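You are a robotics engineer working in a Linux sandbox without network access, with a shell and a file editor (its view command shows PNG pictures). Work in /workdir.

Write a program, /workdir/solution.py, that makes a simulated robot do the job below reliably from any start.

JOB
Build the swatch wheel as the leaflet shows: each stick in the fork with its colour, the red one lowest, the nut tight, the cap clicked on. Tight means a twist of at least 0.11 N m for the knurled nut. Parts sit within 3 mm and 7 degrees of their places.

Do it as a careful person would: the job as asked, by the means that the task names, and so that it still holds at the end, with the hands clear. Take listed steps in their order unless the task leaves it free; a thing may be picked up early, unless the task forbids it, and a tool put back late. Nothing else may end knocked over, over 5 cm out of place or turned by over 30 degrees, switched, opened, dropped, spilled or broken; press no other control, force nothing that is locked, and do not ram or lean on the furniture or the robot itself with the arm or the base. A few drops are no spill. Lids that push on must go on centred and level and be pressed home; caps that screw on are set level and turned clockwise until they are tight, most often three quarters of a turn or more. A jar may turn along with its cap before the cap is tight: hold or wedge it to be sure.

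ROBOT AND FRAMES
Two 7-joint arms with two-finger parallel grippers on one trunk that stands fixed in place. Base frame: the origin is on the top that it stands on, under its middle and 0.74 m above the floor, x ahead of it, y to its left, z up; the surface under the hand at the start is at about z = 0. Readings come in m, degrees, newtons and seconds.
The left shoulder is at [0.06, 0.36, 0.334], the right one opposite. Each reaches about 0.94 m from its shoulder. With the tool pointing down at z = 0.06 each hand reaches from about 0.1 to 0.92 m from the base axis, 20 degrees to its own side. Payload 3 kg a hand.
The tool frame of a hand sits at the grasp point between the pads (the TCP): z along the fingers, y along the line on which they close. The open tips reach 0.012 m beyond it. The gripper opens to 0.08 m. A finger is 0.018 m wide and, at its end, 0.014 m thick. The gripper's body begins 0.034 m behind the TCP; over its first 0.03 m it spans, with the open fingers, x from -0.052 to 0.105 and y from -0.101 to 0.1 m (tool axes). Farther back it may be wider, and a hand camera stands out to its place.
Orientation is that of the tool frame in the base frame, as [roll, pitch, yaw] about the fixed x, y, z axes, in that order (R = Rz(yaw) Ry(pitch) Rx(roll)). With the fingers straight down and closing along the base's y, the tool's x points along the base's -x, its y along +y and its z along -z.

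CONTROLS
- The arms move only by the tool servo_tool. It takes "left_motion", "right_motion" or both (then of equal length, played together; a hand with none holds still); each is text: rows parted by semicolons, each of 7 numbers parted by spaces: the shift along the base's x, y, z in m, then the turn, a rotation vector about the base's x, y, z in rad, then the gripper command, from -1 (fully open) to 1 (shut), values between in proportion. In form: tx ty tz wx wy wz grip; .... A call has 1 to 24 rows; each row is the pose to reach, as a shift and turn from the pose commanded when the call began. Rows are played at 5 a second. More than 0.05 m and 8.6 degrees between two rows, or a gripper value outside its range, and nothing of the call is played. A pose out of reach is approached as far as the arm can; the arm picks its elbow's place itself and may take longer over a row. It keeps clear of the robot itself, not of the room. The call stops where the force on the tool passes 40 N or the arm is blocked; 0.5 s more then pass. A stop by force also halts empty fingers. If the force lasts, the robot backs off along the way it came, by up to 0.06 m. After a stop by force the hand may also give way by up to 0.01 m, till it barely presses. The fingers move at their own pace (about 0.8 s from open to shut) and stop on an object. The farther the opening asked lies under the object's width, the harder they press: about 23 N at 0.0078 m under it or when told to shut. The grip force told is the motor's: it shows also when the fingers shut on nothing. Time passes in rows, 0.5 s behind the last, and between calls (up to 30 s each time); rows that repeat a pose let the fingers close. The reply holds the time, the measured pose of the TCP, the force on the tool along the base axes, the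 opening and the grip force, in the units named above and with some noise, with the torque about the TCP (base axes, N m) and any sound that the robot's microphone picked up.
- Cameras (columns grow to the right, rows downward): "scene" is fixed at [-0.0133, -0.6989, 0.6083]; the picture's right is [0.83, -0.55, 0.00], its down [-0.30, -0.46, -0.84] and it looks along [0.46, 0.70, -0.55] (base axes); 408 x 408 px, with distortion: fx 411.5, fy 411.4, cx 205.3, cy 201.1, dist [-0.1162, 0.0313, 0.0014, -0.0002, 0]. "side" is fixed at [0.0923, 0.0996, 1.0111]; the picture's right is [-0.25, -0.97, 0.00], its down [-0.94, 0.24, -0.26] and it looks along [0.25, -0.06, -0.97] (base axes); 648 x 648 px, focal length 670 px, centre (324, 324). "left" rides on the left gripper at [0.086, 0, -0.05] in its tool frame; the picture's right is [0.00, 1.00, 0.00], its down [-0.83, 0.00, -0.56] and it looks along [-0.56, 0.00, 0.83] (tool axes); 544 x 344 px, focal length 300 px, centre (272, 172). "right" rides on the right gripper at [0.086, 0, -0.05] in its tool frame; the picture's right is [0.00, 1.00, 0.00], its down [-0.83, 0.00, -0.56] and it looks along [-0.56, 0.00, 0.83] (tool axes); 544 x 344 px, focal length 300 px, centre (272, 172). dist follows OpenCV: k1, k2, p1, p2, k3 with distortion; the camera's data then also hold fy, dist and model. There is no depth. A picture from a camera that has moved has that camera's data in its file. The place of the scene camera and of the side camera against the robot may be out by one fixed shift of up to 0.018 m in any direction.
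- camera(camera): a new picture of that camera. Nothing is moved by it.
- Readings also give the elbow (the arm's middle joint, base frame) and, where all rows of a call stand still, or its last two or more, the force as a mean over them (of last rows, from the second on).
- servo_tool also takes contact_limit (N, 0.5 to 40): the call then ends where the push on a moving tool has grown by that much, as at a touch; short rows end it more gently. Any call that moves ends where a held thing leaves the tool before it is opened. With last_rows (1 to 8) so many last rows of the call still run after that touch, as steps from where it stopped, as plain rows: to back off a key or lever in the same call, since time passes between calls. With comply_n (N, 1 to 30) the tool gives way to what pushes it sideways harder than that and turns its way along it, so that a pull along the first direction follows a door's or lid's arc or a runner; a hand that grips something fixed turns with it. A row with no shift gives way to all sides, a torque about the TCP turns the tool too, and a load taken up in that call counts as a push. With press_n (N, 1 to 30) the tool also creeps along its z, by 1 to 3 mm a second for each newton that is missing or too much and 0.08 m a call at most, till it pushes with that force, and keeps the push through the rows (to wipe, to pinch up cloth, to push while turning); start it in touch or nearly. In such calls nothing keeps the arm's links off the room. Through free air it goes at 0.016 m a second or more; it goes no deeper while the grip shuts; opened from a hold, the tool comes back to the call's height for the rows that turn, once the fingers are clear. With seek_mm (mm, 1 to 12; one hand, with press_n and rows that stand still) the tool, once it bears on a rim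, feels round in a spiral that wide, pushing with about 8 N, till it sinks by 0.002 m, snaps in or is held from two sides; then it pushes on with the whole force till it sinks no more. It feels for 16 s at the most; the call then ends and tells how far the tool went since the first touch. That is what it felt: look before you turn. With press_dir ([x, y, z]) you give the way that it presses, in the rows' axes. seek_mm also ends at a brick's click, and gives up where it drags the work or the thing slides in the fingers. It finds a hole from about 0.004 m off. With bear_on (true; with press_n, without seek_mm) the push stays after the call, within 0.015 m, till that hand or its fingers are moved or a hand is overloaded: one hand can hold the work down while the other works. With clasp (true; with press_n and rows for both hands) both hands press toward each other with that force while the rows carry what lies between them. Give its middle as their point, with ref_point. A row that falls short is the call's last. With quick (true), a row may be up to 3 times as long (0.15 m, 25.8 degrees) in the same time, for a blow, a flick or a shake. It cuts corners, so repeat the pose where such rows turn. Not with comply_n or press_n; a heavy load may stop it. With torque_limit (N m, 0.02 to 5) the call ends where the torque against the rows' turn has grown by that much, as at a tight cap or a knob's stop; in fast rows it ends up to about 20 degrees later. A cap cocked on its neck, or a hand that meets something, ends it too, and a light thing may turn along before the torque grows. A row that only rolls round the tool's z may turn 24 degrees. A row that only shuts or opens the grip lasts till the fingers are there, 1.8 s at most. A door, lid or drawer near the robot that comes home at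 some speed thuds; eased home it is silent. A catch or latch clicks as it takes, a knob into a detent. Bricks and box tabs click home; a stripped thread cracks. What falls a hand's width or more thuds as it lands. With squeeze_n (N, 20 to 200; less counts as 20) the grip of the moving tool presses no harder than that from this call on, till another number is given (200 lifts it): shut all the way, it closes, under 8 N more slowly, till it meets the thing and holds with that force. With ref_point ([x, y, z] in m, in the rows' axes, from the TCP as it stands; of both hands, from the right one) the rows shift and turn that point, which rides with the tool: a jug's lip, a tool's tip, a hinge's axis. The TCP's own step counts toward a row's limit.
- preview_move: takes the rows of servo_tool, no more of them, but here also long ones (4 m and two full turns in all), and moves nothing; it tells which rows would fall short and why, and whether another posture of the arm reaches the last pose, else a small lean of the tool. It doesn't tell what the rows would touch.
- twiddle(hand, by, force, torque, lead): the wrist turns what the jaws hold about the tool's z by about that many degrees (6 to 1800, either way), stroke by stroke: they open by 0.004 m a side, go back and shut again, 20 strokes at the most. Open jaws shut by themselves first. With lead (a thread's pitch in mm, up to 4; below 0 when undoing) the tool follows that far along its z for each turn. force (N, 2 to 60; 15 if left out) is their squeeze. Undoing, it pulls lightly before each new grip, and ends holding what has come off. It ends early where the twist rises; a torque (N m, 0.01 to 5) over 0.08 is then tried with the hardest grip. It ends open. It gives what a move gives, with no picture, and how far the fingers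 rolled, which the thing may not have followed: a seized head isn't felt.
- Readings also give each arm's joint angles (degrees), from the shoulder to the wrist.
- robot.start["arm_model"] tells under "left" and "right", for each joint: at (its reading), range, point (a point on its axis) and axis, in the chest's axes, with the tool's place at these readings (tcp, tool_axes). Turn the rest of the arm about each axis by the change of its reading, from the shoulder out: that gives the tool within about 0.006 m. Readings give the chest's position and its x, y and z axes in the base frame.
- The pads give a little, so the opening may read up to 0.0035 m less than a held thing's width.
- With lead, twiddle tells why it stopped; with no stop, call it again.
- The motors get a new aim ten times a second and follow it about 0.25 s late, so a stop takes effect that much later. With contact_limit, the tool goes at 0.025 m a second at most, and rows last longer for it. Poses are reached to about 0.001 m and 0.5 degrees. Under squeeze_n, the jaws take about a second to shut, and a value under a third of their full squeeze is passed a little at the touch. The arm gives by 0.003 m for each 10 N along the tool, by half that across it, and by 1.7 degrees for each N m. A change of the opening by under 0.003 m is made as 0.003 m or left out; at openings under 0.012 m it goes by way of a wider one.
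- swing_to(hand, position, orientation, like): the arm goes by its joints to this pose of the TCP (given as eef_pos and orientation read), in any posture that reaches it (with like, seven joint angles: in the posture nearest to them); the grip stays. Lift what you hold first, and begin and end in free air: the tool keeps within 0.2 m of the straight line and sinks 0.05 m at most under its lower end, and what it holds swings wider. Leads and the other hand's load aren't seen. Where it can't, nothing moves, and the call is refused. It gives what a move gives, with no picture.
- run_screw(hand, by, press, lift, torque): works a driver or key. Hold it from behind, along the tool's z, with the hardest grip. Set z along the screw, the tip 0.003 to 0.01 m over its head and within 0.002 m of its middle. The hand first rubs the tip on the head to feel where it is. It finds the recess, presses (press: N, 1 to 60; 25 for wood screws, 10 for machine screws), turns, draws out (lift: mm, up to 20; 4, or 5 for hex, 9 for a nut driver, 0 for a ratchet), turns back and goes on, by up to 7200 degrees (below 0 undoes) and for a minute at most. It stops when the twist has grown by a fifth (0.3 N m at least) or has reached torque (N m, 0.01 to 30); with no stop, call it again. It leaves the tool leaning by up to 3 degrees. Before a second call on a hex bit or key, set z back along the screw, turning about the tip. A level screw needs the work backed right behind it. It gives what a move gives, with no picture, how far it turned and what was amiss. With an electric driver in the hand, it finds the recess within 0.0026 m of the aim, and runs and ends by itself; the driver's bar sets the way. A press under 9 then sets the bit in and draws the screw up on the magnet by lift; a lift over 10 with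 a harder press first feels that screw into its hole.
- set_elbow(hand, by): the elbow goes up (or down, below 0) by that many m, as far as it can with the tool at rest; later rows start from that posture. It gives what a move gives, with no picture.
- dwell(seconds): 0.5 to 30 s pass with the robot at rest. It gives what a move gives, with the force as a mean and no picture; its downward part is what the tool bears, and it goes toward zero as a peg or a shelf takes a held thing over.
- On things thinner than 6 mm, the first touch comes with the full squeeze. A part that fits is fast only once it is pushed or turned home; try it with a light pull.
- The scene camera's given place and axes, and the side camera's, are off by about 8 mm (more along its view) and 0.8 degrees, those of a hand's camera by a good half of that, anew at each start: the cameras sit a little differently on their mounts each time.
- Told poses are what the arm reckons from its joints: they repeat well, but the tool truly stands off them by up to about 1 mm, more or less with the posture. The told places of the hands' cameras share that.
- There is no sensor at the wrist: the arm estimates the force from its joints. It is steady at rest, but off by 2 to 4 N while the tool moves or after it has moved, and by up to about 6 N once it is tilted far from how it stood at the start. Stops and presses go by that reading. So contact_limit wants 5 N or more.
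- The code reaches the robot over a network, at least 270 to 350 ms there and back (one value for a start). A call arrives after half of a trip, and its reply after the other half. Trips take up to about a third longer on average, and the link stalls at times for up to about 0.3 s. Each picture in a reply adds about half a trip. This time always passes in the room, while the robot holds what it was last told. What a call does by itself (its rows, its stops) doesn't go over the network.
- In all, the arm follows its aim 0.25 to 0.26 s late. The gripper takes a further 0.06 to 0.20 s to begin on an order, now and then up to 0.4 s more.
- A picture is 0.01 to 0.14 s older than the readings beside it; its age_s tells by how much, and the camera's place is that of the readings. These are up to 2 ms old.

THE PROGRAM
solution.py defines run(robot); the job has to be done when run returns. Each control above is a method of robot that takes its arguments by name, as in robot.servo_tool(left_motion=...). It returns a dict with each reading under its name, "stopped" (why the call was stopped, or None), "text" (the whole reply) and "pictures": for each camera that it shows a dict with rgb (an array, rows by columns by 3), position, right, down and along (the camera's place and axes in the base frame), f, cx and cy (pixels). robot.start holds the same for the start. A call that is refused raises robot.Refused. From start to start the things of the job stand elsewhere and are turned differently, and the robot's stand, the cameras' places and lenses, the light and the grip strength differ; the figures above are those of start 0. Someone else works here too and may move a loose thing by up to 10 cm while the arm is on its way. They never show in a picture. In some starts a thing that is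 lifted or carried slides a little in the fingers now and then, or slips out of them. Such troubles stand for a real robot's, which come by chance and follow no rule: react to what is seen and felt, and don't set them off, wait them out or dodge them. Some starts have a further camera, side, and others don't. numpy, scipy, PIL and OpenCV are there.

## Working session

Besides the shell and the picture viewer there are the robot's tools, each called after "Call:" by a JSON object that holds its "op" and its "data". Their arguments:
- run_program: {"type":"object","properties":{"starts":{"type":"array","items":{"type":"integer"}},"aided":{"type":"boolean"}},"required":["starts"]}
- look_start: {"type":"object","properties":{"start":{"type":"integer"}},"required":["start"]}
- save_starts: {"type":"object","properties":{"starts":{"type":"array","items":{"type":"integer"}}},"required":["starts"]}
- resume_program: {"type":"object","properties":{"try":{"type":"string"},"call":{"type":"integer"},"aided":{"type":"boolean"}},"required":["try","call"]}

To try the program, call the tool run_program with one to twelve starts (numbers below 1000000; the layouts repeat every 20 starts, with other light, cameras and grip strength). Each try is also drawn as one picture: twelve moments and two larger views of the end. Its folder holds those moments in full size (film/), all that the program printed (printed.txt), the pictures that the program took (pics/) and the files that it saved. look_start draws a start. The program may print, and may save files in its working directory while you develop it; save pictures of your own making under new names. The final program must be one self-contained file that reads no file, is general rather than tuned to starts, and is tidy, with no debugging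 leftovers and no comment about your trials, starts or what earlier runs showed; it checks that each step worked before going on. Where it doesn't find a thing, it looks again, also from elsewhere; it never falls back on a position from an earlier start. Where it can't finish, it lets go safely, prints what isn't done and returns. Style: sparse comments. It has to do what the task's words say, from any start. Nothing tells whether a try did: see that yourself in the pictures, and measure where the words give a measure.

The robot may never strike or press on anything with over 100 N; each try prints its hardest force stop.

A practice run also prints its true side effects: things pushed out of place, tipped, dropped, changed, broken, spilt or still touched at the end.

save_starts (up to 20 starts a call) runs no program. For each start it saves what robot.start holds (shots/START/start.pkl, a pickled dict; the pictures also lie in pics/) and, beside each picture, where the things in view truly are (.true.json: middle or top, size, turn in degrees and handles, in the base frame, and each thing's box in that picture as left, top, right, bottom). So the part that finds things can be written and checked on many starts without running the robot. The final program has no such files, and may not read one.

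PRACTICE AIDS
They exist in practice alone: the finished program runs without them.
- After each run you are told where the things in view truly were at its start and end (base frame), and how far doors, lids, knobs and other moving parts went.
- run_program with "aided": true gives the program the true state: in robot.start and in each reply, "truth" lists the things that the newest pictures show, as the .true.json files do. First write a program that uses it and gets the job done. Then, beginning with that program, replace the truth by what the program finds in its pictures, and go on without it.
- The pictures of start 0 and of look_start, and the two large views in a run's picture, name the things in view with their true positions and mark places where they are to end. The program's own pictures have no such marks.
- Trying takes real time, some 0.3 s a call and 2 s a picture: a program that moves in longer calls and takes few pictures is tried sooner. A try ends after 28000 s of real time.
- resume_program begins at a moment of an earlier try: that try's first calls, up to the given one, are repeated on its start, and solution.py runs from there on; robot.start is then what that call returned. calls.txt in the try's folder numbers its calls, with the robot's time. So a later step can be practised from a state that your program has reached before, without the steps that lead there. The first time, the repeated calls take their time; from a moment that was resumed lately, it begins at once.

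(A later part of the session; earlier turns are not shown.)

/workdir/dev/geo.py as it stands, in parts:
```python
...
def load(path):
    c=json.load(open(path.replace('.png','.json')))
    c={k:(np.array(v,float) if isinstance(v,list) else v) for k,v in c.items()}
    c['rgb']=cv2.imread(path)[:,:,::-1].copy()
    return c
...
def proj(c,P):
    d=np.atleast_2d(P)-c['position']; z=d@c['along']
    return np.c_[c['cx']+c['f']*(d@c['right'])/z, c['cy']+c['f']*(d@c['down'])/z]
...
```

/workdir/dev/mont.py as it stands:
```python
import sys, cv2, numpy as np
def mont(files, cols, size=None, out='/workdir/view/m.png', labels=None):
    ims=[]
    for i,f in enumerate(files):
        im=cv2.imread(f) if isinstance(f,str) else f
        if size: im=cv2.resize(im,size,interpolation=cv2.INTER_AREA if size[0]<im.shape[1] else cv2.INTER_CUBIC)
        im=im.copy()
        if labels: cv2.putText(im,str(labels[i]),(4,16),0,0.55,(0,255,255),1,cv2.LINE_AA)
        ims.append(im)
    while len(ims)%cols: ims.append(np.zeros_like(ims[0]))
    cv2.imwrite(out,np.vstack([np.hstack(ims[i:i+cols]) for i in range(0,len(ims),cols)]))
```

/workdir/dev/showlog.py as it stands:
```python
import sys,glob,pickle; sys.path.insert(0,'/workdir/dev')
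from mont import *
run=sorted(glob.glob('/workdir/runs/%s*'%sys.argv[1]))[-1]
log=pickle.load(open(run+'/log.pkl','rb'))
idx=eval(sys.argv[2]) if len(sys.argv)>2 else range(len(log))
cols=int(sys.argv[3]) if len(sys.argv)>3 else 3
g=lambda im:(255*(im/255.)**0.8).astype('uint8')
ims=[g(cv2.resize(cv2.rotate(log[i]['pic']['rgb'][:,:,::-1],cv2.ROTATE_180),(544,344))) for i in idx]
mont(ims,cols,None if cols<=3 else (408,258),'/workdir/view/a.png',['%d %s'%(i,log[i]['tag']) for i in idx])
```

Call:
{"op": "run_program", "data": {"starts": [11,12,13,14,15,16,17,18,19]}}

```text
start 11: the program ran to its end; ended at 20 s after 14 calls; force stops 0; side effects: none; picture: runs/010_start11/film.png
truly, at the start (base frame, m): hub collar middle [0.292, 0.125, 0.006], turned 82.0 degrees; red display stick middle [0.451, 0.225, 0.018], turned -24.0 degrees; orange display stick middle [0.357, -0.288, 0.018], turned 8.0 degrees; yellow display stick middle [0.49, 0.313, 0.018], turned -24.0 degrees; green display stick middle [0.425, 0.167, 0.018], turned -24.0 degrees; teal display stick middle [0.365, -0.352, 0.018], turned 8.0 degrees; blue display stick middle [0.464, 0.254, 0.018], turned -24.0 degrees; purple display stick middle [0.352, -0.257, 0.018], turned 8.0 degrees; pink display stick middle [0.374, -0.415, 0.018], turned 8.0 degrees; white display stick middle [0.438, 0.196, 0.018], turned -24.0 degrees; beige display stick middle [0.361, -0.32, 0.018], turned 8.0 degrees; brown display stick middle [0.477, 0.284, 0.018], turned -24.0 degrees; grey display stick middle [0.412, 0.138, 0.018], turned -24.0 degrees; black display stick middle [0.37, -0.383, 0.018], turned 8.0 degrees; hub washer middle [0.108, 0.091, 0.004], turned 2.0 degrees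; knurled nut middle [0.121, -0.155, 0.006], turned 16.0 degrees
truly, at the end (base frame, m): hub collar middle [0.292, 0.125, 0.006], turned 82.0 degrees; red display stick middle [0.451, 0.225, 0.018], turned -24.0 degrees; orange display stick middle [0.357, -0.288, 0.018], turned 8.0 degrees; yellow display stick middle [0.49, 0.313, 0.018], turned -24.0 degrees; green display stick middle [0.425, 0.167, 0.018], turned -24.0 degrees; teal display stick middle [0.365, -0.352, 0.018], turned 8.0 degrees; blue display stick middle [0.464, 0.254, 0.018], turned -24.0 degrees; purple display stick middle [0.352, -0.257, 0.018], turned 8.0 degrees; pink display stick middle [0.374, -0.415, 0.018], turned 8.0 degrees; white display stick middle [0.438, 0.196, 0.018], turned -24.0 degrees; beige display stick middle [0.361, -0.32, 0.018], turned 8.0 degrees; brown display stick middle [0.477, 0.284, 0.018], turned -24.0 degrees; grey display stick middle [0.412, 0.138, 0.018], turned -24.0 degrees; black display stick middle [0.37, -0.383, 0.018], turned 8.0 degrees; hub washer middle [0.108, 0.091, 0.004], turned 2.0 degrees; knurled nut middle [0.121, -0.155, 0.006], turned 16.0 degrees

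start 12: the program ran to its end; ended at 20 s after 14 calls; force stops 0; side effects: none; picture: runs/010_start12/film.png
truly, at the start (base frame, m): hub collar middle [0.211, 0.271, 0.006], turned -145.0 degrees; red display stick middle [0.458, 0.296, 0.018], turned -2.0 degrees; orange display stick middle [0.337, -0.181, 0.018], turned -17.0 degrees; yellow display stick middle [0.461, 0.392, 0.018], turned -2.0 degrees; green display stick middle [0.455, 0.232, 0.018], turned -2.0 degrees; teal display stick middle [0.318, -0.242, 0.018], turned -17.0 degrees; blue display stick middle [0.459, 0.328, 0.018], turned -2.0 degrees; purple display stick middle [0.347, -0.15, 0.018], turned -17.0 degrees; pink display stick middle [0.3, -0.303, 0.018], turned -17.0 degrees; white display stick middle [0.456, 0.264, 0.018], turned -2.0 degrees; beige display stick middle [0.328, -0.211, 0.018], turned -17.0 degrees; brown display stick middle [0.46, 0.36, 0.018], turned -2.0 degrees; grey display stick middle [0.454, 0.2, 0.018], turned -2.0 degrees; black display stick middle [0.309, -0.272, 0.018], turned -17.0 degrees; hub washer middle [0.508, 0.067, 0.004], turned -42.0 degrees; knurled nut middle [0.495, -0.012, 0.006], turned 36.0 degrees
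truly, at the end (base frame, m): hub collar middle [0.211, 0.271, 0.006], turned -145.0 degrees; red display stick middle [0.458, 0.296, 0.018], turned -2.0 degrees; orange display stick middle [0.337, -0.181, 0.018], turned -17.0 degrees; yellow display stick middle [0.461, 0.392, 0.018], turned -2.0 degrees; green display stick middle [0.455, 0.232, 0.018], turned -2.0 degrees; teal display stick middle [0.318, -0.242, 0.018], turned -17.0 degrees; blue display stick middle [0.459, 0.328, 0.018], turned -2.0 degrees; purple display stick middle [0.347, -0.15, 0.018], turned -17.0 degrees; pink display stick middle [0.3, -0.303, 0.018], turned -17.0 degrees; white display stick middle [0.456, 0.264, 0.018], turned -2.0 degrees; beige display stick middle [0.328, -0.211, 0.018], turned -17.0 degrees; brown display stick middle [0.46, 0.36, 0.018], turned -2.0 degrees; grey display stick middle [0.454, 0.2, 0.018], turned -2.0 degrees; black display stick middle [0.309, -0.272, 0.018], turned -17.0 degrees; hub washer middle [0.508, 0.067, 0.004], turned -42.0 degrees; knurled nut middle [0.495, -0.012, 0.006], turned 36.0 degrees

start 13: the program ran to its end; ended at 20 s after 14 calls; force stops 0; side effects: none; picture: runs/010_start13/film.png
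truly, at the start (base frame, m): hub collar middle [0.2, -0.036, 0.006], turned -109.0 degrees; red display stick middle [0.285, 0.288, 0.018], turned -7.0 degrees; orange display stick middle [0.371, -0.111, 0.018], turned 5.0 degrees; yellow display stick middle [0.297, 0.384, 0.018], turned -7.0 degrees; green display stick middle [0.278, 0.225, 0.018], turned -7.0 degrees; teal display stick middle [0.376, -0.175, 0.018], turned 5.0 degrees; blue display stick middle [0.289, 0.32, 0.018], turned -7.0 degrees; purple display stick middle [0.368, -0.079, 0.018], turned 5.0 degrees; pink display stick middle [0.382, -0.238, 0.018], turned 5.0 degrees; white display stick middle [0.282, 0.256, 0.018], turned -7.0 degrees; beige display stick middle [0.373, -0.143, 0.018], turned 5.0 degrees; brown display stick middle [0.293, 0.352, 0.018], turned -7.0 degrees; grey display stick middle [0.274, 0.193, 0.018], turned -7.0 degrees; black display stick middle [0.379, -0.207, 0.018], turned 5.0 degrees; hub washer middle [0.157, 0.181, 0.004], turned 23.0 degrees; knurled nut middle [0.208, -0.147, 0.006], turned 174.0 degrees
truly, at the end (base frame, m): hub collar middle [0.2, -0.036, 0.006], turned -109.0 degrees; red display stick middle [0.285, 0.288, 0.018], turned -7.0 degrees; orange display stick middle [0.371, -0.111, 0.018], turned 5.0 degrees; yellow display stick middle [0.297, 0.384, 0.018], turned -7.0 degrees; green display stick middle [0.278, 0.225, 0.018], turned -7.0 degrees; teal display stick middle [0.376, -0.175, 0.018], turned 5.0 degrees; blue display stick middle [0.289, 0.32, 0.018], turned -7.0 degrees; purple display stick middle [0.368, -0.079, 0.018], turned 5.0 degrees; pink display stick middle [0.382, -0.238, 0.018], turned 5.0 degrees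; white display stick middle [0.282, 0.256, 0.018], turned -7.0 degrees; beige display stick middle [0.373, -0.143, 0.018], turned 5.0 degrees; brown display stick middle [0.293, 0.352, 0.018], turned -7.0 degrees; grey display stick middle [0.274, 0.193, 0.018], turned -7.0 degrees; black display stick middle [0.379, -0.207, 0.018], turned 5.0 degrees; hub washer middle [0.157, 0.181, 0.004], turned 23.0 degrees; knurled nut middle [0.208, -0.147, 0.006], turned 174.0 degrees

start 14: the program ran to its end; ended at 19 s after 14 calls; force stops 0; side effects: none; picture: runs/010_start14/film.png
truly, at the start (base frame, m): hub collar middle [0.177, 0.19, 0.006], turned 117.0 degrees; red display stick middle [0.319, 0.455, 0.018], turned 35.0 degrees; orange display stick middle [0.413, -0.014, 0.018], turned -7.0 degrees; yellow display stick middle [0.265, 0.534, 0.018], turned 35.0 degrees; green display stick middle [0.355, 0.403, 0.018], turned 35.0 degrees; teal display stick middle [0.405, -0.078, 0.018], turned -7.0 degrees; blue display stick middle [0.301, 0.482, 0.018], turned 35.0 degrees; purple display stick middle [0.417, 0.017, 0.018], turned -7.0 degrees; pink display stick middle [0.398, -0.141, 0.018], turned -7.0 degrees; white display stick middle [0.337, 0.429, 0.018], turned 35.0 degrees; beige display stick middle [0.409, -0.046, 0.018], turned -7.0 degrees; brown display stick middle [0.283, 0.508, 0.018], turned 35.0 degrees; grey display stick middle [0.374, 0.376, 0.018], turned 35.0 degrees; black display stick middle [0.402, -0.11, 0.018], turned -7.0 degrees; hub washer middle [0.56, 0.516, 0.004], turned 162.0 degrees; knurled nut middle [0.156, -0.162, 0.006], turned -172.0 degrees
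truly, at the end (base frame, m): hub collar middle [0.177, 0.19, 0.006], turned 117.0 degrees; red display stick middle [0.319, 0.455, 0.018], turned 35.0 degrees; orange display stick middle [0.413, -0.014, 0.018], turned -7.0 degrees; yellow display stick middle [0.265, 0.534, 0.018], turned 35.0 degrees; green display stick middle [0.355, 0.403, 0.018], turned 35.0 degrees; teal display stick middle [0.405, -0.078, 0.018], turned -7.0 degrees; blue display stick middle [0.301, 0.482, 0.018], turned 35.0 degrees; purple display stick middle [0.417, 0.017, 0.018], turned -7.0 degrees; pink display stick middle [0.398, -0.141, 0.018], turned -7.0 degrees; white display stick middle [0.337, 0.429, 0.018], turned 35.0 degrees; beige display stick middle [0.409, -0.046, 0.018], turned -7.0 degrees; brown display stick middle [0.283, 0.508, 0.018], turned 35.0 degrees; grey display stick middle [0.374, 0.376, 0.018], turned 35.0 degrees; black display stick middle [0.402, -0.11, 0.018], turned -7.0 degrees; hub washer middle [0.56, 0.516, 0.004], turned 162.0 degrees; knurled nut middle [0.156, -0.162, 0.006], turned -172.0 degrees

start 15: the program ran to its end; ended at 20 s after 14 calls; force stops 0; side effects: none; picture: runs/010_start15/film.png
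truly, at the start (base frame, m): hub collar middle [0.512, 0.17, 0.006], turned -112.0 degrees; red display stick middle [0.34, 0.115, 0.018], turned 2.0 degrees; orange display stick middle [0.372, -0.324, 0.018], turned -10.0 degrees; yellow display stick middle [0.336, 0.211, 0.018], turned 2.0 degrees; green display stick middle [0.343, 0.052, 0.018], turned 2.0 degrees; teal display stick middle [0.361, -0.387, 0.018], turned -10.0 degrees; blue display stick middle [0.338, 0.147, 0.018], turned 2.0 degrees; purple display stick middle [0.378, -0.293, 0.018], turned -10.0 degrees; pink display stick middle [0.35, -0.45, 0.018], turned -10.0 degrees; white display stick middle [0.341, 0.084, 0.018], turned 2.0 degrees; beige display stick middle [0.367, -0.356, 0.018], turned -10.0 degrees; brown display stick middle [0.337, 0.179, 0.018], turned 2.0 degrees; grey display stick middle [0.344, 0.02, 0.018], turned 2.0 degrees; black display stick middle [0.355, -0.419, 0.018], turned -10.0 degrees; hub washer middle [0.567, 0.156, 0.004], turned 84.0 degrees; knurled nut middle [0.177, -0.177, 0.006], turned 136.0 degrees
truly, at the end (base frame, m): hub collar middle [0.512, 0.17, 0.006], turned -112.0 degrees; red display stick middle [0.34, 0.115, 0.018], turned 2.0 degrees; orange display stick middle [0.372, -0.324, 0.018], turned -10.0 degrees; yellow display stick middle [0.336, 0.211, 0.018], turned 2.0 degrees; green display stick middle [0.343, 0.052, 0.018], turned 2.0 degrees; teal display stick middle [0.361, -0.387, 0.018], turned -10.0 degrees; blue display stick middle [0.338, 0.147, 0.018], turned 2.0 degrees; purple display stick middle [0.378, -0.293, 0.018], turned -10.0 degrees; pink display stick middle [0.35, -0.45, 0.018], turned -10.0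 degrees; white display stick middle [0.341, 0.084, 0.018], turned 2.0 degrees; beige display stick middle [0.367, -0.356, 0.018], turned -10.0 degrees; brown display stick middle [0.337, 0.179, 0.018], turned 2.0 degrees; grey display stick middle [0.344, 0.02, 0.018], turned 2.0 degrees; black display stick middle [0.355, -0.419, 0.018], turned -10.0 degrees; hub washer middle [0.567, 0.156, 0.004], turned 84.0 degrees; knurled nut middle [0.177, -0.177, 0.006], turned 136.0 degrees

start 16: the program ran to its end; ended at 19 s after 14 calls; force stops 0; side effects: none; picture: runs/010_start16/film.png
truly, at the start (base frame, m): hub collar middle [0.197, -0.184, 0.006], turned -78.0 degrees; red display stick middle [0.362, 0.09, 0.018], turned 8.0 degrees; orange display stick middle [0.327, -0.396, 0.018], turned -9.0 degrees; yellow display stick middle [0.348, 0.185, 0.018], turned 8.0 degrees; green display stick middle [0.371, 0.026, 0.018], turned 8.0 degrees; teal display stick middle [0.317, -0.459, 0.018], turned -9.0 degrees; blue display stick middle [0.357, 0.121, 0.018], turned 8.0 degrees; purple display stick middle [0.332, -0.365, 0.018], turned -9.0 degrees; pink display stick middle [0.307, -0.523, 0.018], turned -9.0 degrees; white display stick middle [0.366, 0.058, 0.018], turned 8.0 degrees; beige display stick middle [0.322, -0.428, 0.018], turned -9.0 degrees; brown display stick middle [0.353, 0.153, 0.018], turned 8.0 degrees; grey display stick middle [0.375, -0.005, 0.018], turned 8.0 degrees; black display stick middle [0.312, -0.491, 0.018], turned -9.0 degrees; hub washer middle [0.205, 0.009, 0.004], turned 102.0 degrees; knurled nut middle [0.184, -0.132, 0.006], turned 153.0 degrees
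truly, at the end (base frame, m): hub collar middle [0.197, -0.184, 0.006], turned -78.0 degrees; red display stick middle [0.362, 0.09, 0.018], turned 8.0 degrees; orange display stick middle [0.327, -0.396, 0.018], turned -9.0 degrees; yellow display stick middle [0.348, 0.185, 0.018], turned 8.0 degrees; green display stick middle [0.371, 0.026, 0.018], turned 8.0 degrees; teal display stick middle [0.317, -0.459, 0.018], turned -9.0 degrees; blue display stick middle [0.357, 0.121, 0.018], turned 8.0 degrees; purple display stick middle [0.332, -0.365, 0.018], turned -9.0 degrees; pink display stick middle [0.307, -0.523, 0.018], turned -9.0 degrees; white display stick middle [0.366, 0.058, 0.018], turned 8.0 degrees; beige display stick middle [0.322, -0.428, 0.018], turned -9.0 degrees; brown display stick middle [0.353, 0.153, 0.018], turned 8.0 degrees; grey display stick middle [0.375, -0.005, 0.018], turned 8.0 degrees; black display stick middle [0.312, -0.491, 0.018], turned -9.0 degrees; hub washer middle [0.205, 0.009, 0.004], turned 102.0 degrees; knurled nut middle [0.184, -0.132, 0.006], turned 153.0 degrees

start 17: the program ran to its end; ended at 22 s after 14 calls; force stops 0; side effects: none; picture: runs/010_start17/film.png
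truly, at the start (base frame, m): hub collar middle [0.488, 0.177, 0.006], turned 62.0 degrees; red display stick middle [0.339, 0.343, 0.018], turned -8.0 degrees; orange display stick middle [0.397, -0.174, 0.018], turned -1.0 degrees; yellow display stick middle [0.352, 0.438, 0.018], turned -8.0 degrees; green display stick middle [0.33, 0.28, 0.018], turned -8.0 degrees; teal display stick middle [0.396, -0.238, 0.018], turned -1.0 degrees; blue display stick middle [0.343, 0.375, 0.018], turned -8.0 degrees; purple display stick middle [0.397, -0.142, 0.018], turned -1.0 degrees; pink display stick middle [0.394, -0.302, 0.018], turned -1.0 degrees; white display stick middle [0.335, 0.311, 0.018], turned -8.0 degrees; beige display stick middle [0.396, -0.206, 0.018], turned -1.0 degrees; brown display stick middle [0.348, 0.406, 0.018], turned -8.0 degrees; grey display stick middle [0.326, 0.248, 0.018], turned -8.0 degrees; black display stick middle [0.395, -0.27, 0.018], turned -1.0 degrees; hub washer middle [0.231, 0.345, 0.004], turned 154.0 degrees; knurled nut middle [0.084, -0.189, 0.006], turned 47.0 degrees
truly, at the end (base frame, m): hub collar middle [0.488, 0.177, 0.006], turned 62.0 degrees; red display stick middle [0.339, 0.343, 0.018], turned -8.0 degrees; orange display stick middle [0.397, -0.174, 0.018], turned -1.0 degrees; yellow display stick middle [0.352, 0.438, 0.018], turned -8.0 degrees; green display stick middle [0.33, 0.28, 0.018], turned -8.0 degrees; teal display stick middle [0.396, -0.238, 0.018], turned -1.0 degrees; blue display stick middle [0.343, 0.375, 0.018], turned -8.0 degrees; purple display stick middle [0.397, -0.142, 0.018], turned -1.0 degrees; pink display stick middle [0.394, -0.302, 0.018], turned -1.0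 degrees; white display stick middle [0.335, 0.311, 0.018], turned -8.0 degrees; beige display stick middle [0.396, -0.206, 0.018], turned -1.0 degrees; brown display stick middle [0.348, 0.406, 0.018], turned -8.0 degrees; grey display stick middle [0.326, 0.248, 0.018], turned -8.0 degrees; black display stick middle [0.395, -0.27, 0.018], turned -1.0 degrees; hub washer middle [0.231, 0.345, 0.004], turned 154.0 degrees; knurled nut middle [0.084, -0.189, 0.006], turned 47.0 degrees

start 18: the program ran to its end; ended at 19 s after 14 calls; force stops 0; side effects: none; picture: runs/010_start18/film.png
truly, at the start (base frame, m): hub collar middle [0.334, 0.051, 0.006], turned 36.0 degrees; red display stick middle [0.45, 0.091, 0.018], turned -12.0 degrees; orange display stick middle [0.427, -0.366, 0.018], turned 15.0 degrees; yellow display stick middle [0.469, 0.185, 0.018], turned -12.0 degrees; green display stick middle [0.436, 0.028, 0.018], turned -12.0 degrees; teal display stick middle [0.443, -0.428, 0.018], turned 15.0 degrees; blue display stick middle [0.456, 0.122, 0.018], turned -12.0 degrees; purple display stick middle [0.419, -0.335, 0.018], turned 15.0 degrees; pink display stick middle [0.46, -0.49, 0.018], turned 15.0 degrees; white display stick middle [0.443, 0.059, 0.018], turned -12.0 degrees; beige display stick middle [0.435, -0.397, 0.018], turned 15.0 degrees; brown display stick middle [0.463, 0.153, 0.018], turned -12.0 degrees; grey display stick middle [0.43, -0.003, 0.018], turned -12.0 degrees; black display stick middle [0.452, -0.459, 0.018], turned 15.0 degrees; hub washer middle [0.269, 0.292, 0.004], turned 16.0 degrees; knurled nut middle [0.295, -0.029, 0.006], turned -11.0 degrees
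truly, at the end (base frame, m): hub collar middle [0.334, 0.051, 0.006], turned 36.0 degrees; red display stick middle [0.45, 0.091, 0.018], turned -12.0 degrees; orange display stick middle [0.427, -0.366, 0.018], turned 15.0 degrees; yellow display stick middle [0.469, 0.185, 0.018], turned -12.0 degrees; green display stick middle [0.436, 0.028, 0.018], turned -12.0 degrees; teal display stick middle [0.443, -0.428, 0.018], turned 15.0 degrees; blue display stick middle [0.456, 0.122, 0.018], turned -12.0 degrees; purple display stick middle [0.419, -0.335, 0.018], turned 15.0 degrees; pink display stick middle [0.46, -0.49, 0.018], turned 15.0 degrees; white display stick middle [0.443, 0.059, 0.018], turned -12.0 degrees; beige display stick middle [0.435, -0.397, 0.018], turned 15.0 degrees; brown display stick middle [0.463, 0.153, 0.018], turned -12.0 degrees; grey display stick middle [0.43, -0.003, 0.018], turned -12.0 degrees; black display stick middle [0.452, -0.459, 0.018], turned 15.0 degrees; hub washer middle [0.269, 0.292, 0.004], turned 16.0 degrees; knurled nut middle [0.295, -0.029, 0.006], turned -11.0 degrees

start 19: the program ran to its end; ended at 19 s after 14 calls; force stops 0; side effects: none; picture: runs/010_start19/film.png
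truly, at the start (base frame, m): hub collar middle [0.118, 0.043, 0.006], turned 114.0 degrees; red display stick middle [0.361, 0.175, 0.018], turned 12.0 degrees; orange display stick middle [0.323, -0.308, 0.018], turned 37.0 degrees; yellow display stick middle [0.34, 0.269, 0.018], turned 12.0 degrees; green display stick middle [0.375, 0.113, 0.018], turned 12.0 degrees; teal display stick middle [0.362, -0.359, 0.018], turned 37.0 degrees; blue display stick middle [0.354, 0.207, 0.018], turned 12.0 degrees; purple display stick middle [0.304, -0.282, 0.018], turned 37.0 degrees; pink display stick middle [0.4, -0.41, 0.018], turned 37.0 degrees; white display stick middle [0.368, 0.144, 0.018], turned 12.0 degrees; beige display stick middle [0.343, -0.333, 0.018], turned 37.0 degrees; brown display stick middle [0.347, 0.238, 0.018], turned 12.0 degrees; grey display stick middle [0.381, 0.082, 0.018], turned 12.0 degrees; black display stick middle [0.381, -0.384, 0.018], turned 37.0 degrees; hub washer middle [0.237, 0.084, 0.004], turned -163.0 degrees; knurled nut middle [0.035, -0.198, 0.006], turned -37.0 degrees
truly, at the end (base frame, m): hub collar middle [0.118, 0.043, 0.006], turned 114.0 degrees; red display stick middle [0.361, 0.175, 0.018], turned 12.0 degrees; orange display stick middle [0.323, -0.308, 0.018], turned 37.0 degrees; yellow display stick middle [0.34, 0.269, 0.018], turned 12.0 degrees; green display stick middle [0.375, 0.113, 0.018], turned 12.0 degrees; teal display stick middle [0.362, -0.359, 0.018], turned 37.0 degrees; blue display stick middle [0.354, 0.207, 0.018], turned 12.0 degrees; purple display stick middle [0.304, -0.282, 0.018], turned 37.0 degrees; pink display stick middle [0.4, -0.41, 0.018], turned 37.0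 degrees; white display stick middle [0.368, 0.144, 0.018], turned 12.0 degrees; beige display stick middle [0.343, -0.333, 0.018], turned 37.0 degrees; brown display stick middle [0.347, 0.238, 0.018], turned 12.0 degrees; grey display stick middle [0.381, 0.082, 0.018], turned 12.0 degrees; black display stick middle [0.381, -0.384, 0.018], turned 37.0 degrees; hub washer middle [0.237, 0.084, 0.004], turned -163.0 degrees; knurled nut middle [0.035, -0.198, 0.006], turned -37.0 degrees
```

```bash
cd /workdir; cat > dev/data.py <<'E'
import glob,pickle,json,numpy as np
from scipy.spatial.transform import Rotation as Rot
def survey(s):
    f=[x for x in glob.glob(f'/workdir/runs/0??_start{s}/log.pkl') if x.split('/')[-2][:3] in('008','009','010')][0]
    return pickle.load(open(f,'rb'))
def truth(s):
    T={}
    for f in glob.glob(f'/workdir/shots/{s}/pics/*.true.json'):
        for t in json.load(open(f))['things']: T[t['name']]=t
    return T
def start(s): return pickle.load(open(f'/workdir/shots/{s}/start.pkl','rb'))
def pose(r,side): return np.array(r[side+'_eef_pos']),Rot.from_euler('xyz',r[side+'_orientation'],degrees=True).as_matrix()
E
python3 - <<'E'
import sys; sys.path.insert(0,'dev')
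from data import *; from geo import *; from mont import mont
np.set_printoptions(precision=1,suppress=True,linewidth=170)
for s in range(20):
    d=start(s); o=[]
    for side in('left','right'):
        p,R=pose(d,side); c=d['pictures'][side]
        al=R.T@c['along']; o.append('%s %.1f %.1f f%d %s'%(R.T@(c['position']-p)*1e3,np.degrees(np.arctan2(-al[0],al[2])),np.degrees(al[1]),c['f'],c['rgb'].shape[:2] if c['rgb'].shape[:2]!=(344,544) else ''))
    print(s,*o, 'dist' in c)
ims=[]
for s in range(20):
    log=survey(s); res=0.004
    X,Y=np.meshgrid(np.arange(0.9,-0.1,-res),np.arange(0.9,-0.9,-res),indexing='ij')
    P=np.stack([X,Y,0*X],-1).reshape(-1,3); best=np.full(len(P),9e9); out=np.zeros((len(P),3),'uint8')
    for l in log:
        c=l['pic']; uv=proj(c,P); sc=np.hypot(uv[:,0]-272,(uv[:,1]-130)*1.5)
        sc[(uv[:,1]>262)&(abs(abs(uv[:,0]-272)-170)<100)]+=1000
        ok=(uv[:,0]>0)&(uv[:,0]<543)&(uv[:,1]>0)&(uv[:,1]<343)&(sc<best)
        im=cv2.GaussianBlur(c['rgb'],(0,0),0.8)
        out[ok]=im[uv[ok,1].astype(int),uv[ok,0].astype(int)][:,::-1]; best[ok]=sc[ok]
    im=out.reshape(*X.shape,3).copy()
    for y in(0.36,-0.36): cv2.circle(im,(int((0.9-y)/res),int((0.9-0.06)/res)),2,(0,0,255),-1)
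    ims.append(im)
mont(ims,4,None,'view/a.png',list(range(20)))
E
```

```text
0 [ 86.    0.2 -50.2] 34.1 -0.0 f300  [ 84.8   0.3 -50.5] 34.2 -0.0 f300  False
1 [ 85.9   0.2 -50.9] 34.2 -0.1 f300  [ 86.7  -1.2 -50.2] 34.2 -0.0 f300  False
2 [ 85.8  -0.2 -50.7] 34.2 -0.0 f300  [ 87.2   0.  -50.4] 34.2 0.0 f300  False
3 [ 86.1  -0.4 -50.5] 34.2 -0.1 f300  [ 87.3   1.2 -50.2] 34.2 -0.0 f300  False
4 [ 85.9   0.6 -50.9] 34.2 0.1 f300  [ 86.3  -1.5 -49.9] 34.2 0.1 f300  False
5 [ 86.6   0.1 -50.8] 34.3 0.1 f300  [ 85.   -0.6 -50.2] 34.3 0.1 f300  False
6 [ 86.3  -0.2 -50.7] 34.3 0.1 f300  [ 86.8   0.3 -50.2] 34.3 0.1 f300  False
7 [ 85.7  -0.1 -50.4] 34.1 0.0 f300  [ 87.2  -0.7 -50.3] 34.2 0.1 f300  False
8 [ 86.    0.3 -50.8] 34.2 0.0 f300  [ 86.1  -1.2 -50.4] 34.2 0.0 f300  False
9 [ 86.4   0.1 -50.7] 34.2 -0.0 f300  [ 85.5   0.5 -50. ] 34.2 -0.0 f300  False
10 [ 83.2   0.3 -46.5] 34.2 0.1 f300  [ 85.4  -0.7 -49.8] 34.2 -0.0 f300  False
11 [ 86.1   0.1 -50.8] 34.3 0.0 f300  [ 85.9  -1.1 -50.3] 34.3 0.0 f300  False
12 [ 86.3  -0.4 -50.7] 34.3 -0.0 f300  [ 87.3   0.6 -50.2] 34.2 -0.1 f300  False
13 [ 85.7  -0.4 -50.5] 34.3 0.0 f300  [ 87.2  -0.7 -50. ] 34.2 0.0 f300  False
14 [ 86.    0.1 -50.9] 34.2 -0.0 f300  [ 86.   -1.5 -50.4] 34.2 -0.0 f300  False
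15 [ 86.7   0.2 -50.3] 34.2 0.0 f300  [ 87.4   0.7 -48.8] 34.2 -0.0 f300  False
16 [ 86.1   0.5 -50.6] 34.2 -0.0 f300  [ 85.3  -0.9 -50.5] 34.2 -0.0 f300  False
17 [ 82.8   0.4 -46.1] 34.2 -0.0 f300  [ 85.3  -0.7 -50.5] 34.3 0.0 f300  False
18 [ 86.   -0.2 -50.6] 34.3 -0.0 f300  [ 87.5   0.5 -50.1] 34.2 -0.0 f300  False
19 [ 86.4  -0.1 -50.6] 34.1 0.0 f300  [ 85.9   1.  -50.2] 34.2 0.0 f300  False
```

View /workdir/view/a.png

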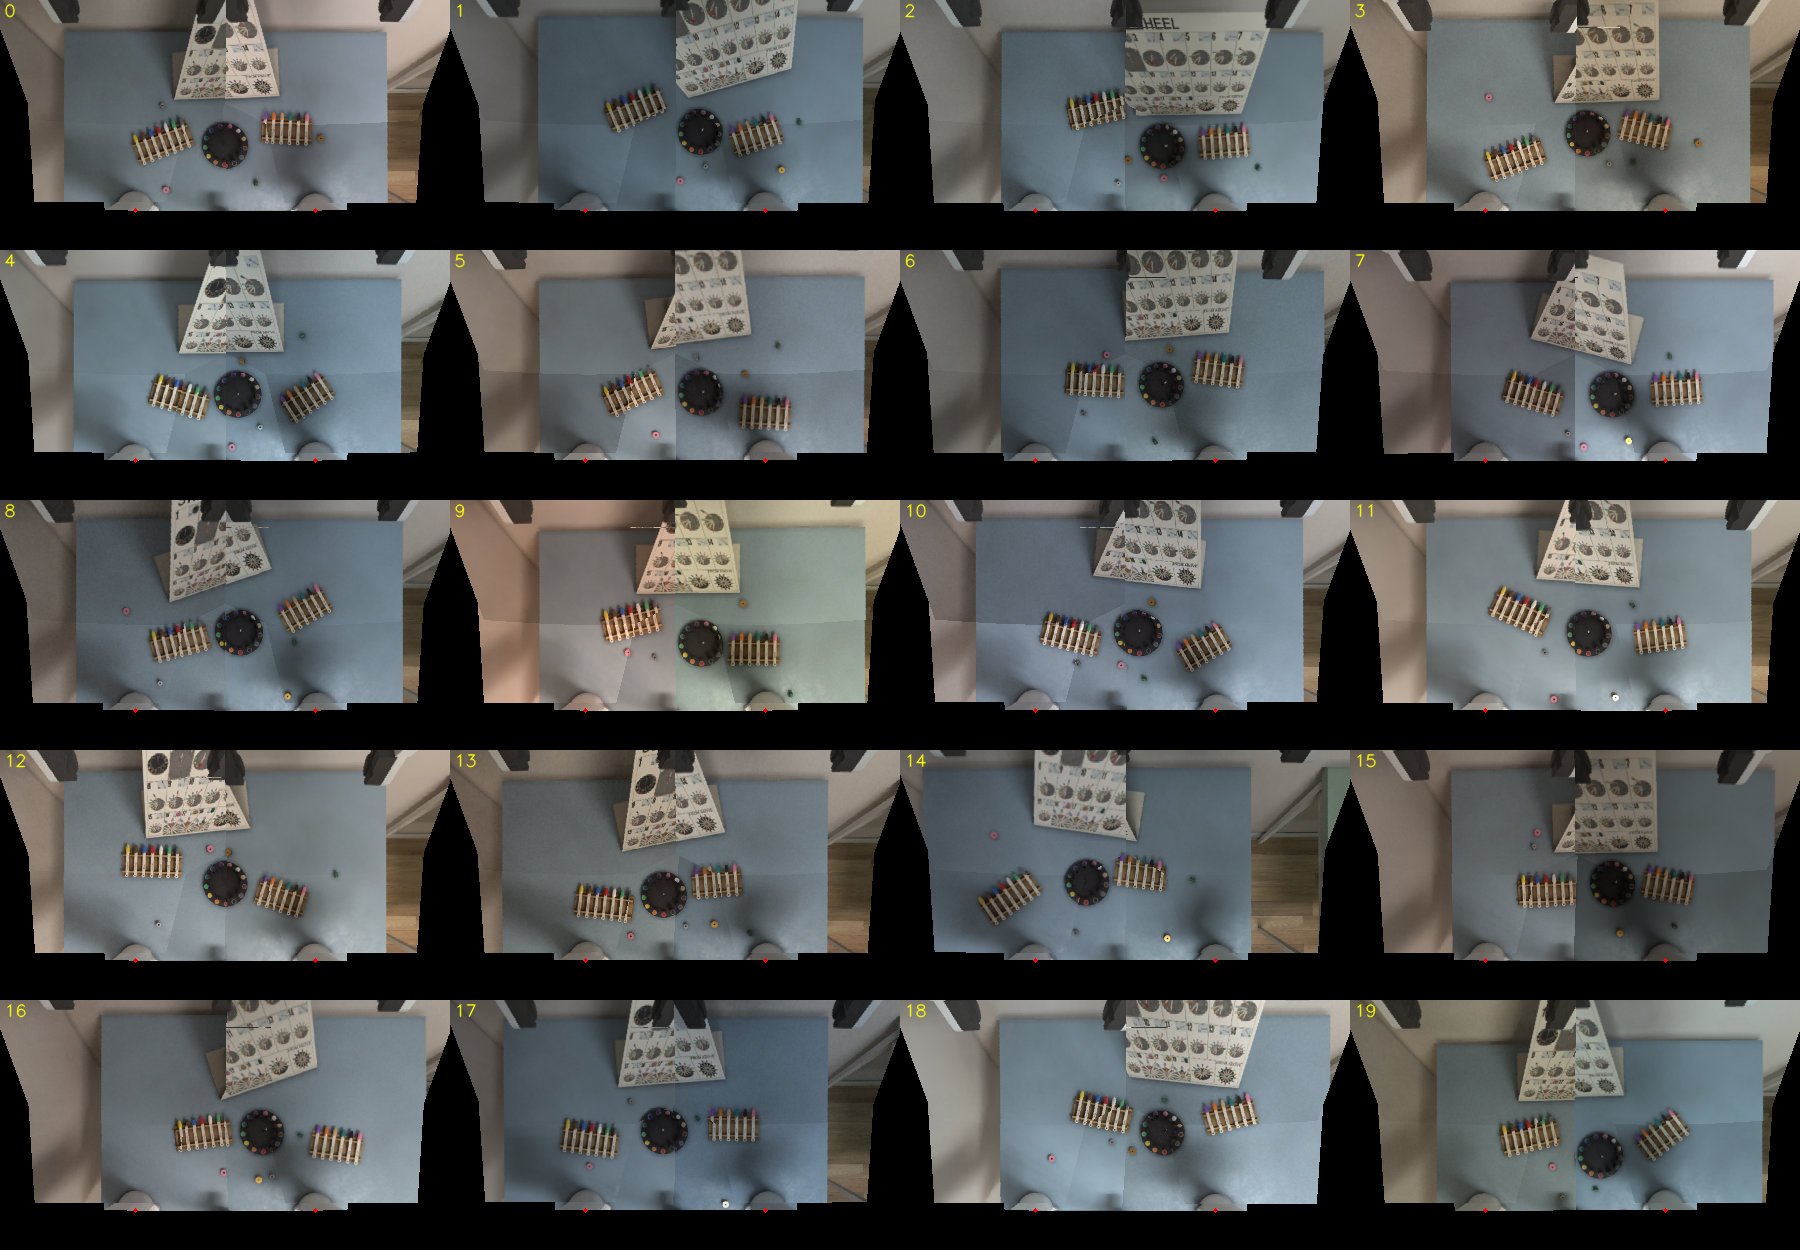

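```bash
cd /workdir
python3 - <<'E'
import sys; sys.path.insert(0,'dev')
from data import *; from geo import *; from mont import mont
np.set_printoptions(precision=1,suppress=True,linewidth=170)
log=pickle.load(open('runs/005_start0/explore1.pkl','rb'))[:15]
for l in log[::2]:
    p,R=pose(l['arm'],'right'); c=l['pictures']['right']; al=R.T@c['along']
    print(R.T@(c['position']-p)*1e3,'%.2f %.2f'%(np.degrees(np.arctan2(-al[0],al[2])),np.degrees(al[1])))
for s in (5,10,17):
  for l in survey(s):
    p,R=pose(l['arm'],l['side']); c=l['pic']; al=R.T@c['along']
    print(s,l['side'],R.T@(c['position']-p)*1e3,'%.2f %.2f'%(np.degrees(np.arctan2(-al[0],al[2])),np.degrees(al[1])))
ims=[cv2.rotate(survey(s)[3]['pic']['rgb'][:,:,::-1],cv2.ROTATE_180) for s in (16,14)]+[cv2.resize(cv2.imread('shots/6/pics/000_side.png')[:410],(544,344))]
mont(ims,3,None,'view/a.png')
E
```

```text
[ 86.    0.8 -50.1] 34.30 0.05
[ 85.    0.4 -50.2] 34.23 -0.09
[ 86.1  -0.7 -50.2] 34.15 0.00
[ 87.1  -0.4 -50.2] 34.21 0.00
[ 86.4   0.8 -50.3] 34.26 -0.07
[ 85.1   0.4 -50.8] 34.18 0.01
[ 85.7  -0.7 -50. ] 34.16 -0.05
[ 85.2  -0.5 -50.3] 34.17 0.01
5 left [ 86.8   0.3 -50.8] 34.31 0.09
5 right [ 84.9  -0.6 -50.4] 34.22 0.02
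5 left [ 86.4   0.1 -50.4] 34.23 0.01
5 left [ 86.2   0.5 -50.4] 34.24 0.11
5 right [ 85.5  -0.4 -50.6] 34.28 0.06
5 right [ 85.   -0.1 -50.3] 34.32 -0.01
10 left [ 82.9   0.3 -46.5] 34.11 0.03
10 right [ 85.5  -0.5 -50.7] 34.20 -0.01
10 left [ 83.3   0.8 -46.5] 34.20 -0.03
10 left [ 83.3  -0.2 -46.5] 34.18 0.13
10 right [ 84.9  -0.9 -50.9] 34.20 0.14
10 right [ 85.5  -0.6 -50.6] 34.14 -0.06
17 left [ 82.8   0.3 -45.6] 34.28 -0.06
17 right [ 85.   -0.5 -51.2] 34.24 -0.03
17 left [ 82.8   0.8 -46.2] 34.32 -0.05
17 left [ 83.   -0.3 -45.9] 34.27 0.04
17 right [ 85.2  -1.1 -50.9] 34.33 0.13
17 right [ 85.3  -0.2 -50.5] 34.29 -0.02
```

View /workdir/view/a.png

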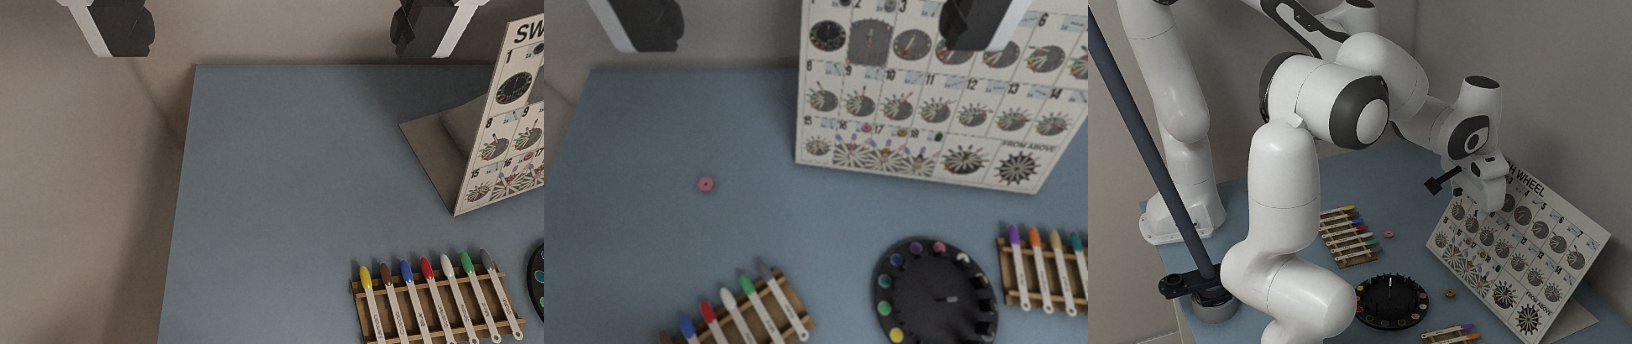

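```bash
cd /workdir; python3 - <<'E'
import sys; sys.path.insert(0,'dev')
from data import *; from geo import *
np.set_printoptions(precision=3,suppress=True,linewidth=170)
def R(c,x,y,z=0): return onz(c,544-x,344-y,z)
obs=[]
c=survey(16)[3]['pic']; k=R(c,195,65); print(k); obs.append((c['position']-k,R(c,178,150)-k,R(c,130,65)-k))
c=survey(5)[3]['pic']; k=R(c,169,431-344); print(k); obs.append((c['position']-k,R(c,158,500-344)-k,R(c,110,420-344)-k))
c=survey(14)[3]['pic']; k=R(c,591-544,69); print(k); obs.append((c['position']-k,R(c,575-544,108)-k,R(c,550-544,82)-k))
c=start(0)['pictures']['left']; k=onz(c,425,245,0); print(k); obs.append((c['position']-k,onz(c,449,187,0)-k,onz(c,540,295,0)-k))
A=np.zeros((2,2)); b=np.zeros(2)
for o,p,q in obs:
    print(o,p,q)
    d=(p+q)[:2]/2-o[:2]; d/=np.linalg.norm(d); M=np.eye(2)-np.outer(d,d); A+=M; b+=M@o[:2]
print(np.linalg.solve(A,b))
# leaflet
c=survey(14)[3]['pic']; print('foot',R(c,795-544,163),R(c,1037-544,194))
s=start(4)['pictures']['side']
for p in ((68,38),(135,207),(365,131)): print(onz(s,p[0]*1.2,p[1]*1.2,0))
a,b=onz(s,135*1.2,207*1.2,0),onz(s,365*1.2,131*1.2,0); e=(a-b)/np.linalg.norm(a-b); d=ray(s,68*1.2,38*1.2)
print('top',s['position']+d*((a-s['position'])@e)/(d@e)-a, np.linalg.norm(a-b))
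# post
o=[(start(4)['pictures']['side'],320*1.2,(940-540)*1.2),(start(1)['pictures']['side'],(758-540)*1.2,403*1.2),(start(14)['pictures']['side'],(586-460)*648/460,(733-460)*648/460),(start(7)['pictures']['side'],(852-540)*1.2,(1272-1080)*1.2),(start(16)['pictures']['side'],(1715-1380)*648/460,(745-460)*648/460)]
print('post bracket corner',tri(o))
o=[(start(6)['pictures']['side'],1098-1088,5*410/344),(start(6)['pictures']['side'],1210-1088,270*410/344)]
for c,u,v in o:
    d=ray(c,u*648/544,v); print('pole',c['position']-d*c['position'][1]/d[1])
for u,v in ((1165,290),(1240,285),(1210,322),(1210,300)):
    d=ray(c,(u-1088)*648/544,v*410/344); print('br',c['position']-d*c['position'][1]/d[1])
E
```

```text
[0.841 0.499 0.   ]
[0.782 0.549 0.   ]
[0.827 0.811 0.   ]
[0.776 0.647 0.   ]
[-0.481 -0.168  0.5  ] [-0.21  0.01  0.  ] [-0.     0.142  0.   ]
[-0.422 -0.218  0.501] [-0.163 -0.003  0.   ] [0.029 0.131 0.   ]
[-0.467 -0.48   0.5  ] [-0.102  0.001  0.   ] [-0.035  0.075  0.   ]
[-0.421 -0.28   0.38 ] [-0.133  0.     0.   ] [0.154 0.288 0.   ]
[0.016 0.145]
foot [0.603 0.367 0.   ] [ 0.541 -0.064  0.   ]
[0.877 0.191 0.   ]
[0.506 0.17  0.   ]
[ 0.508 -0.255  0.   ]
top [0.14  0.001 0.279] 0.4247392448352574
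post bracket corner [0.078 0.018 0.113]
pole [-0.117  0.     0.717]
pole [-0.011  0.     0.114]
br [-0.114  0.     0.094]
br [0.051 0.    0.047]
br [-0.031  0.    -0.037]
br [-0.022  0.     0.029]
```

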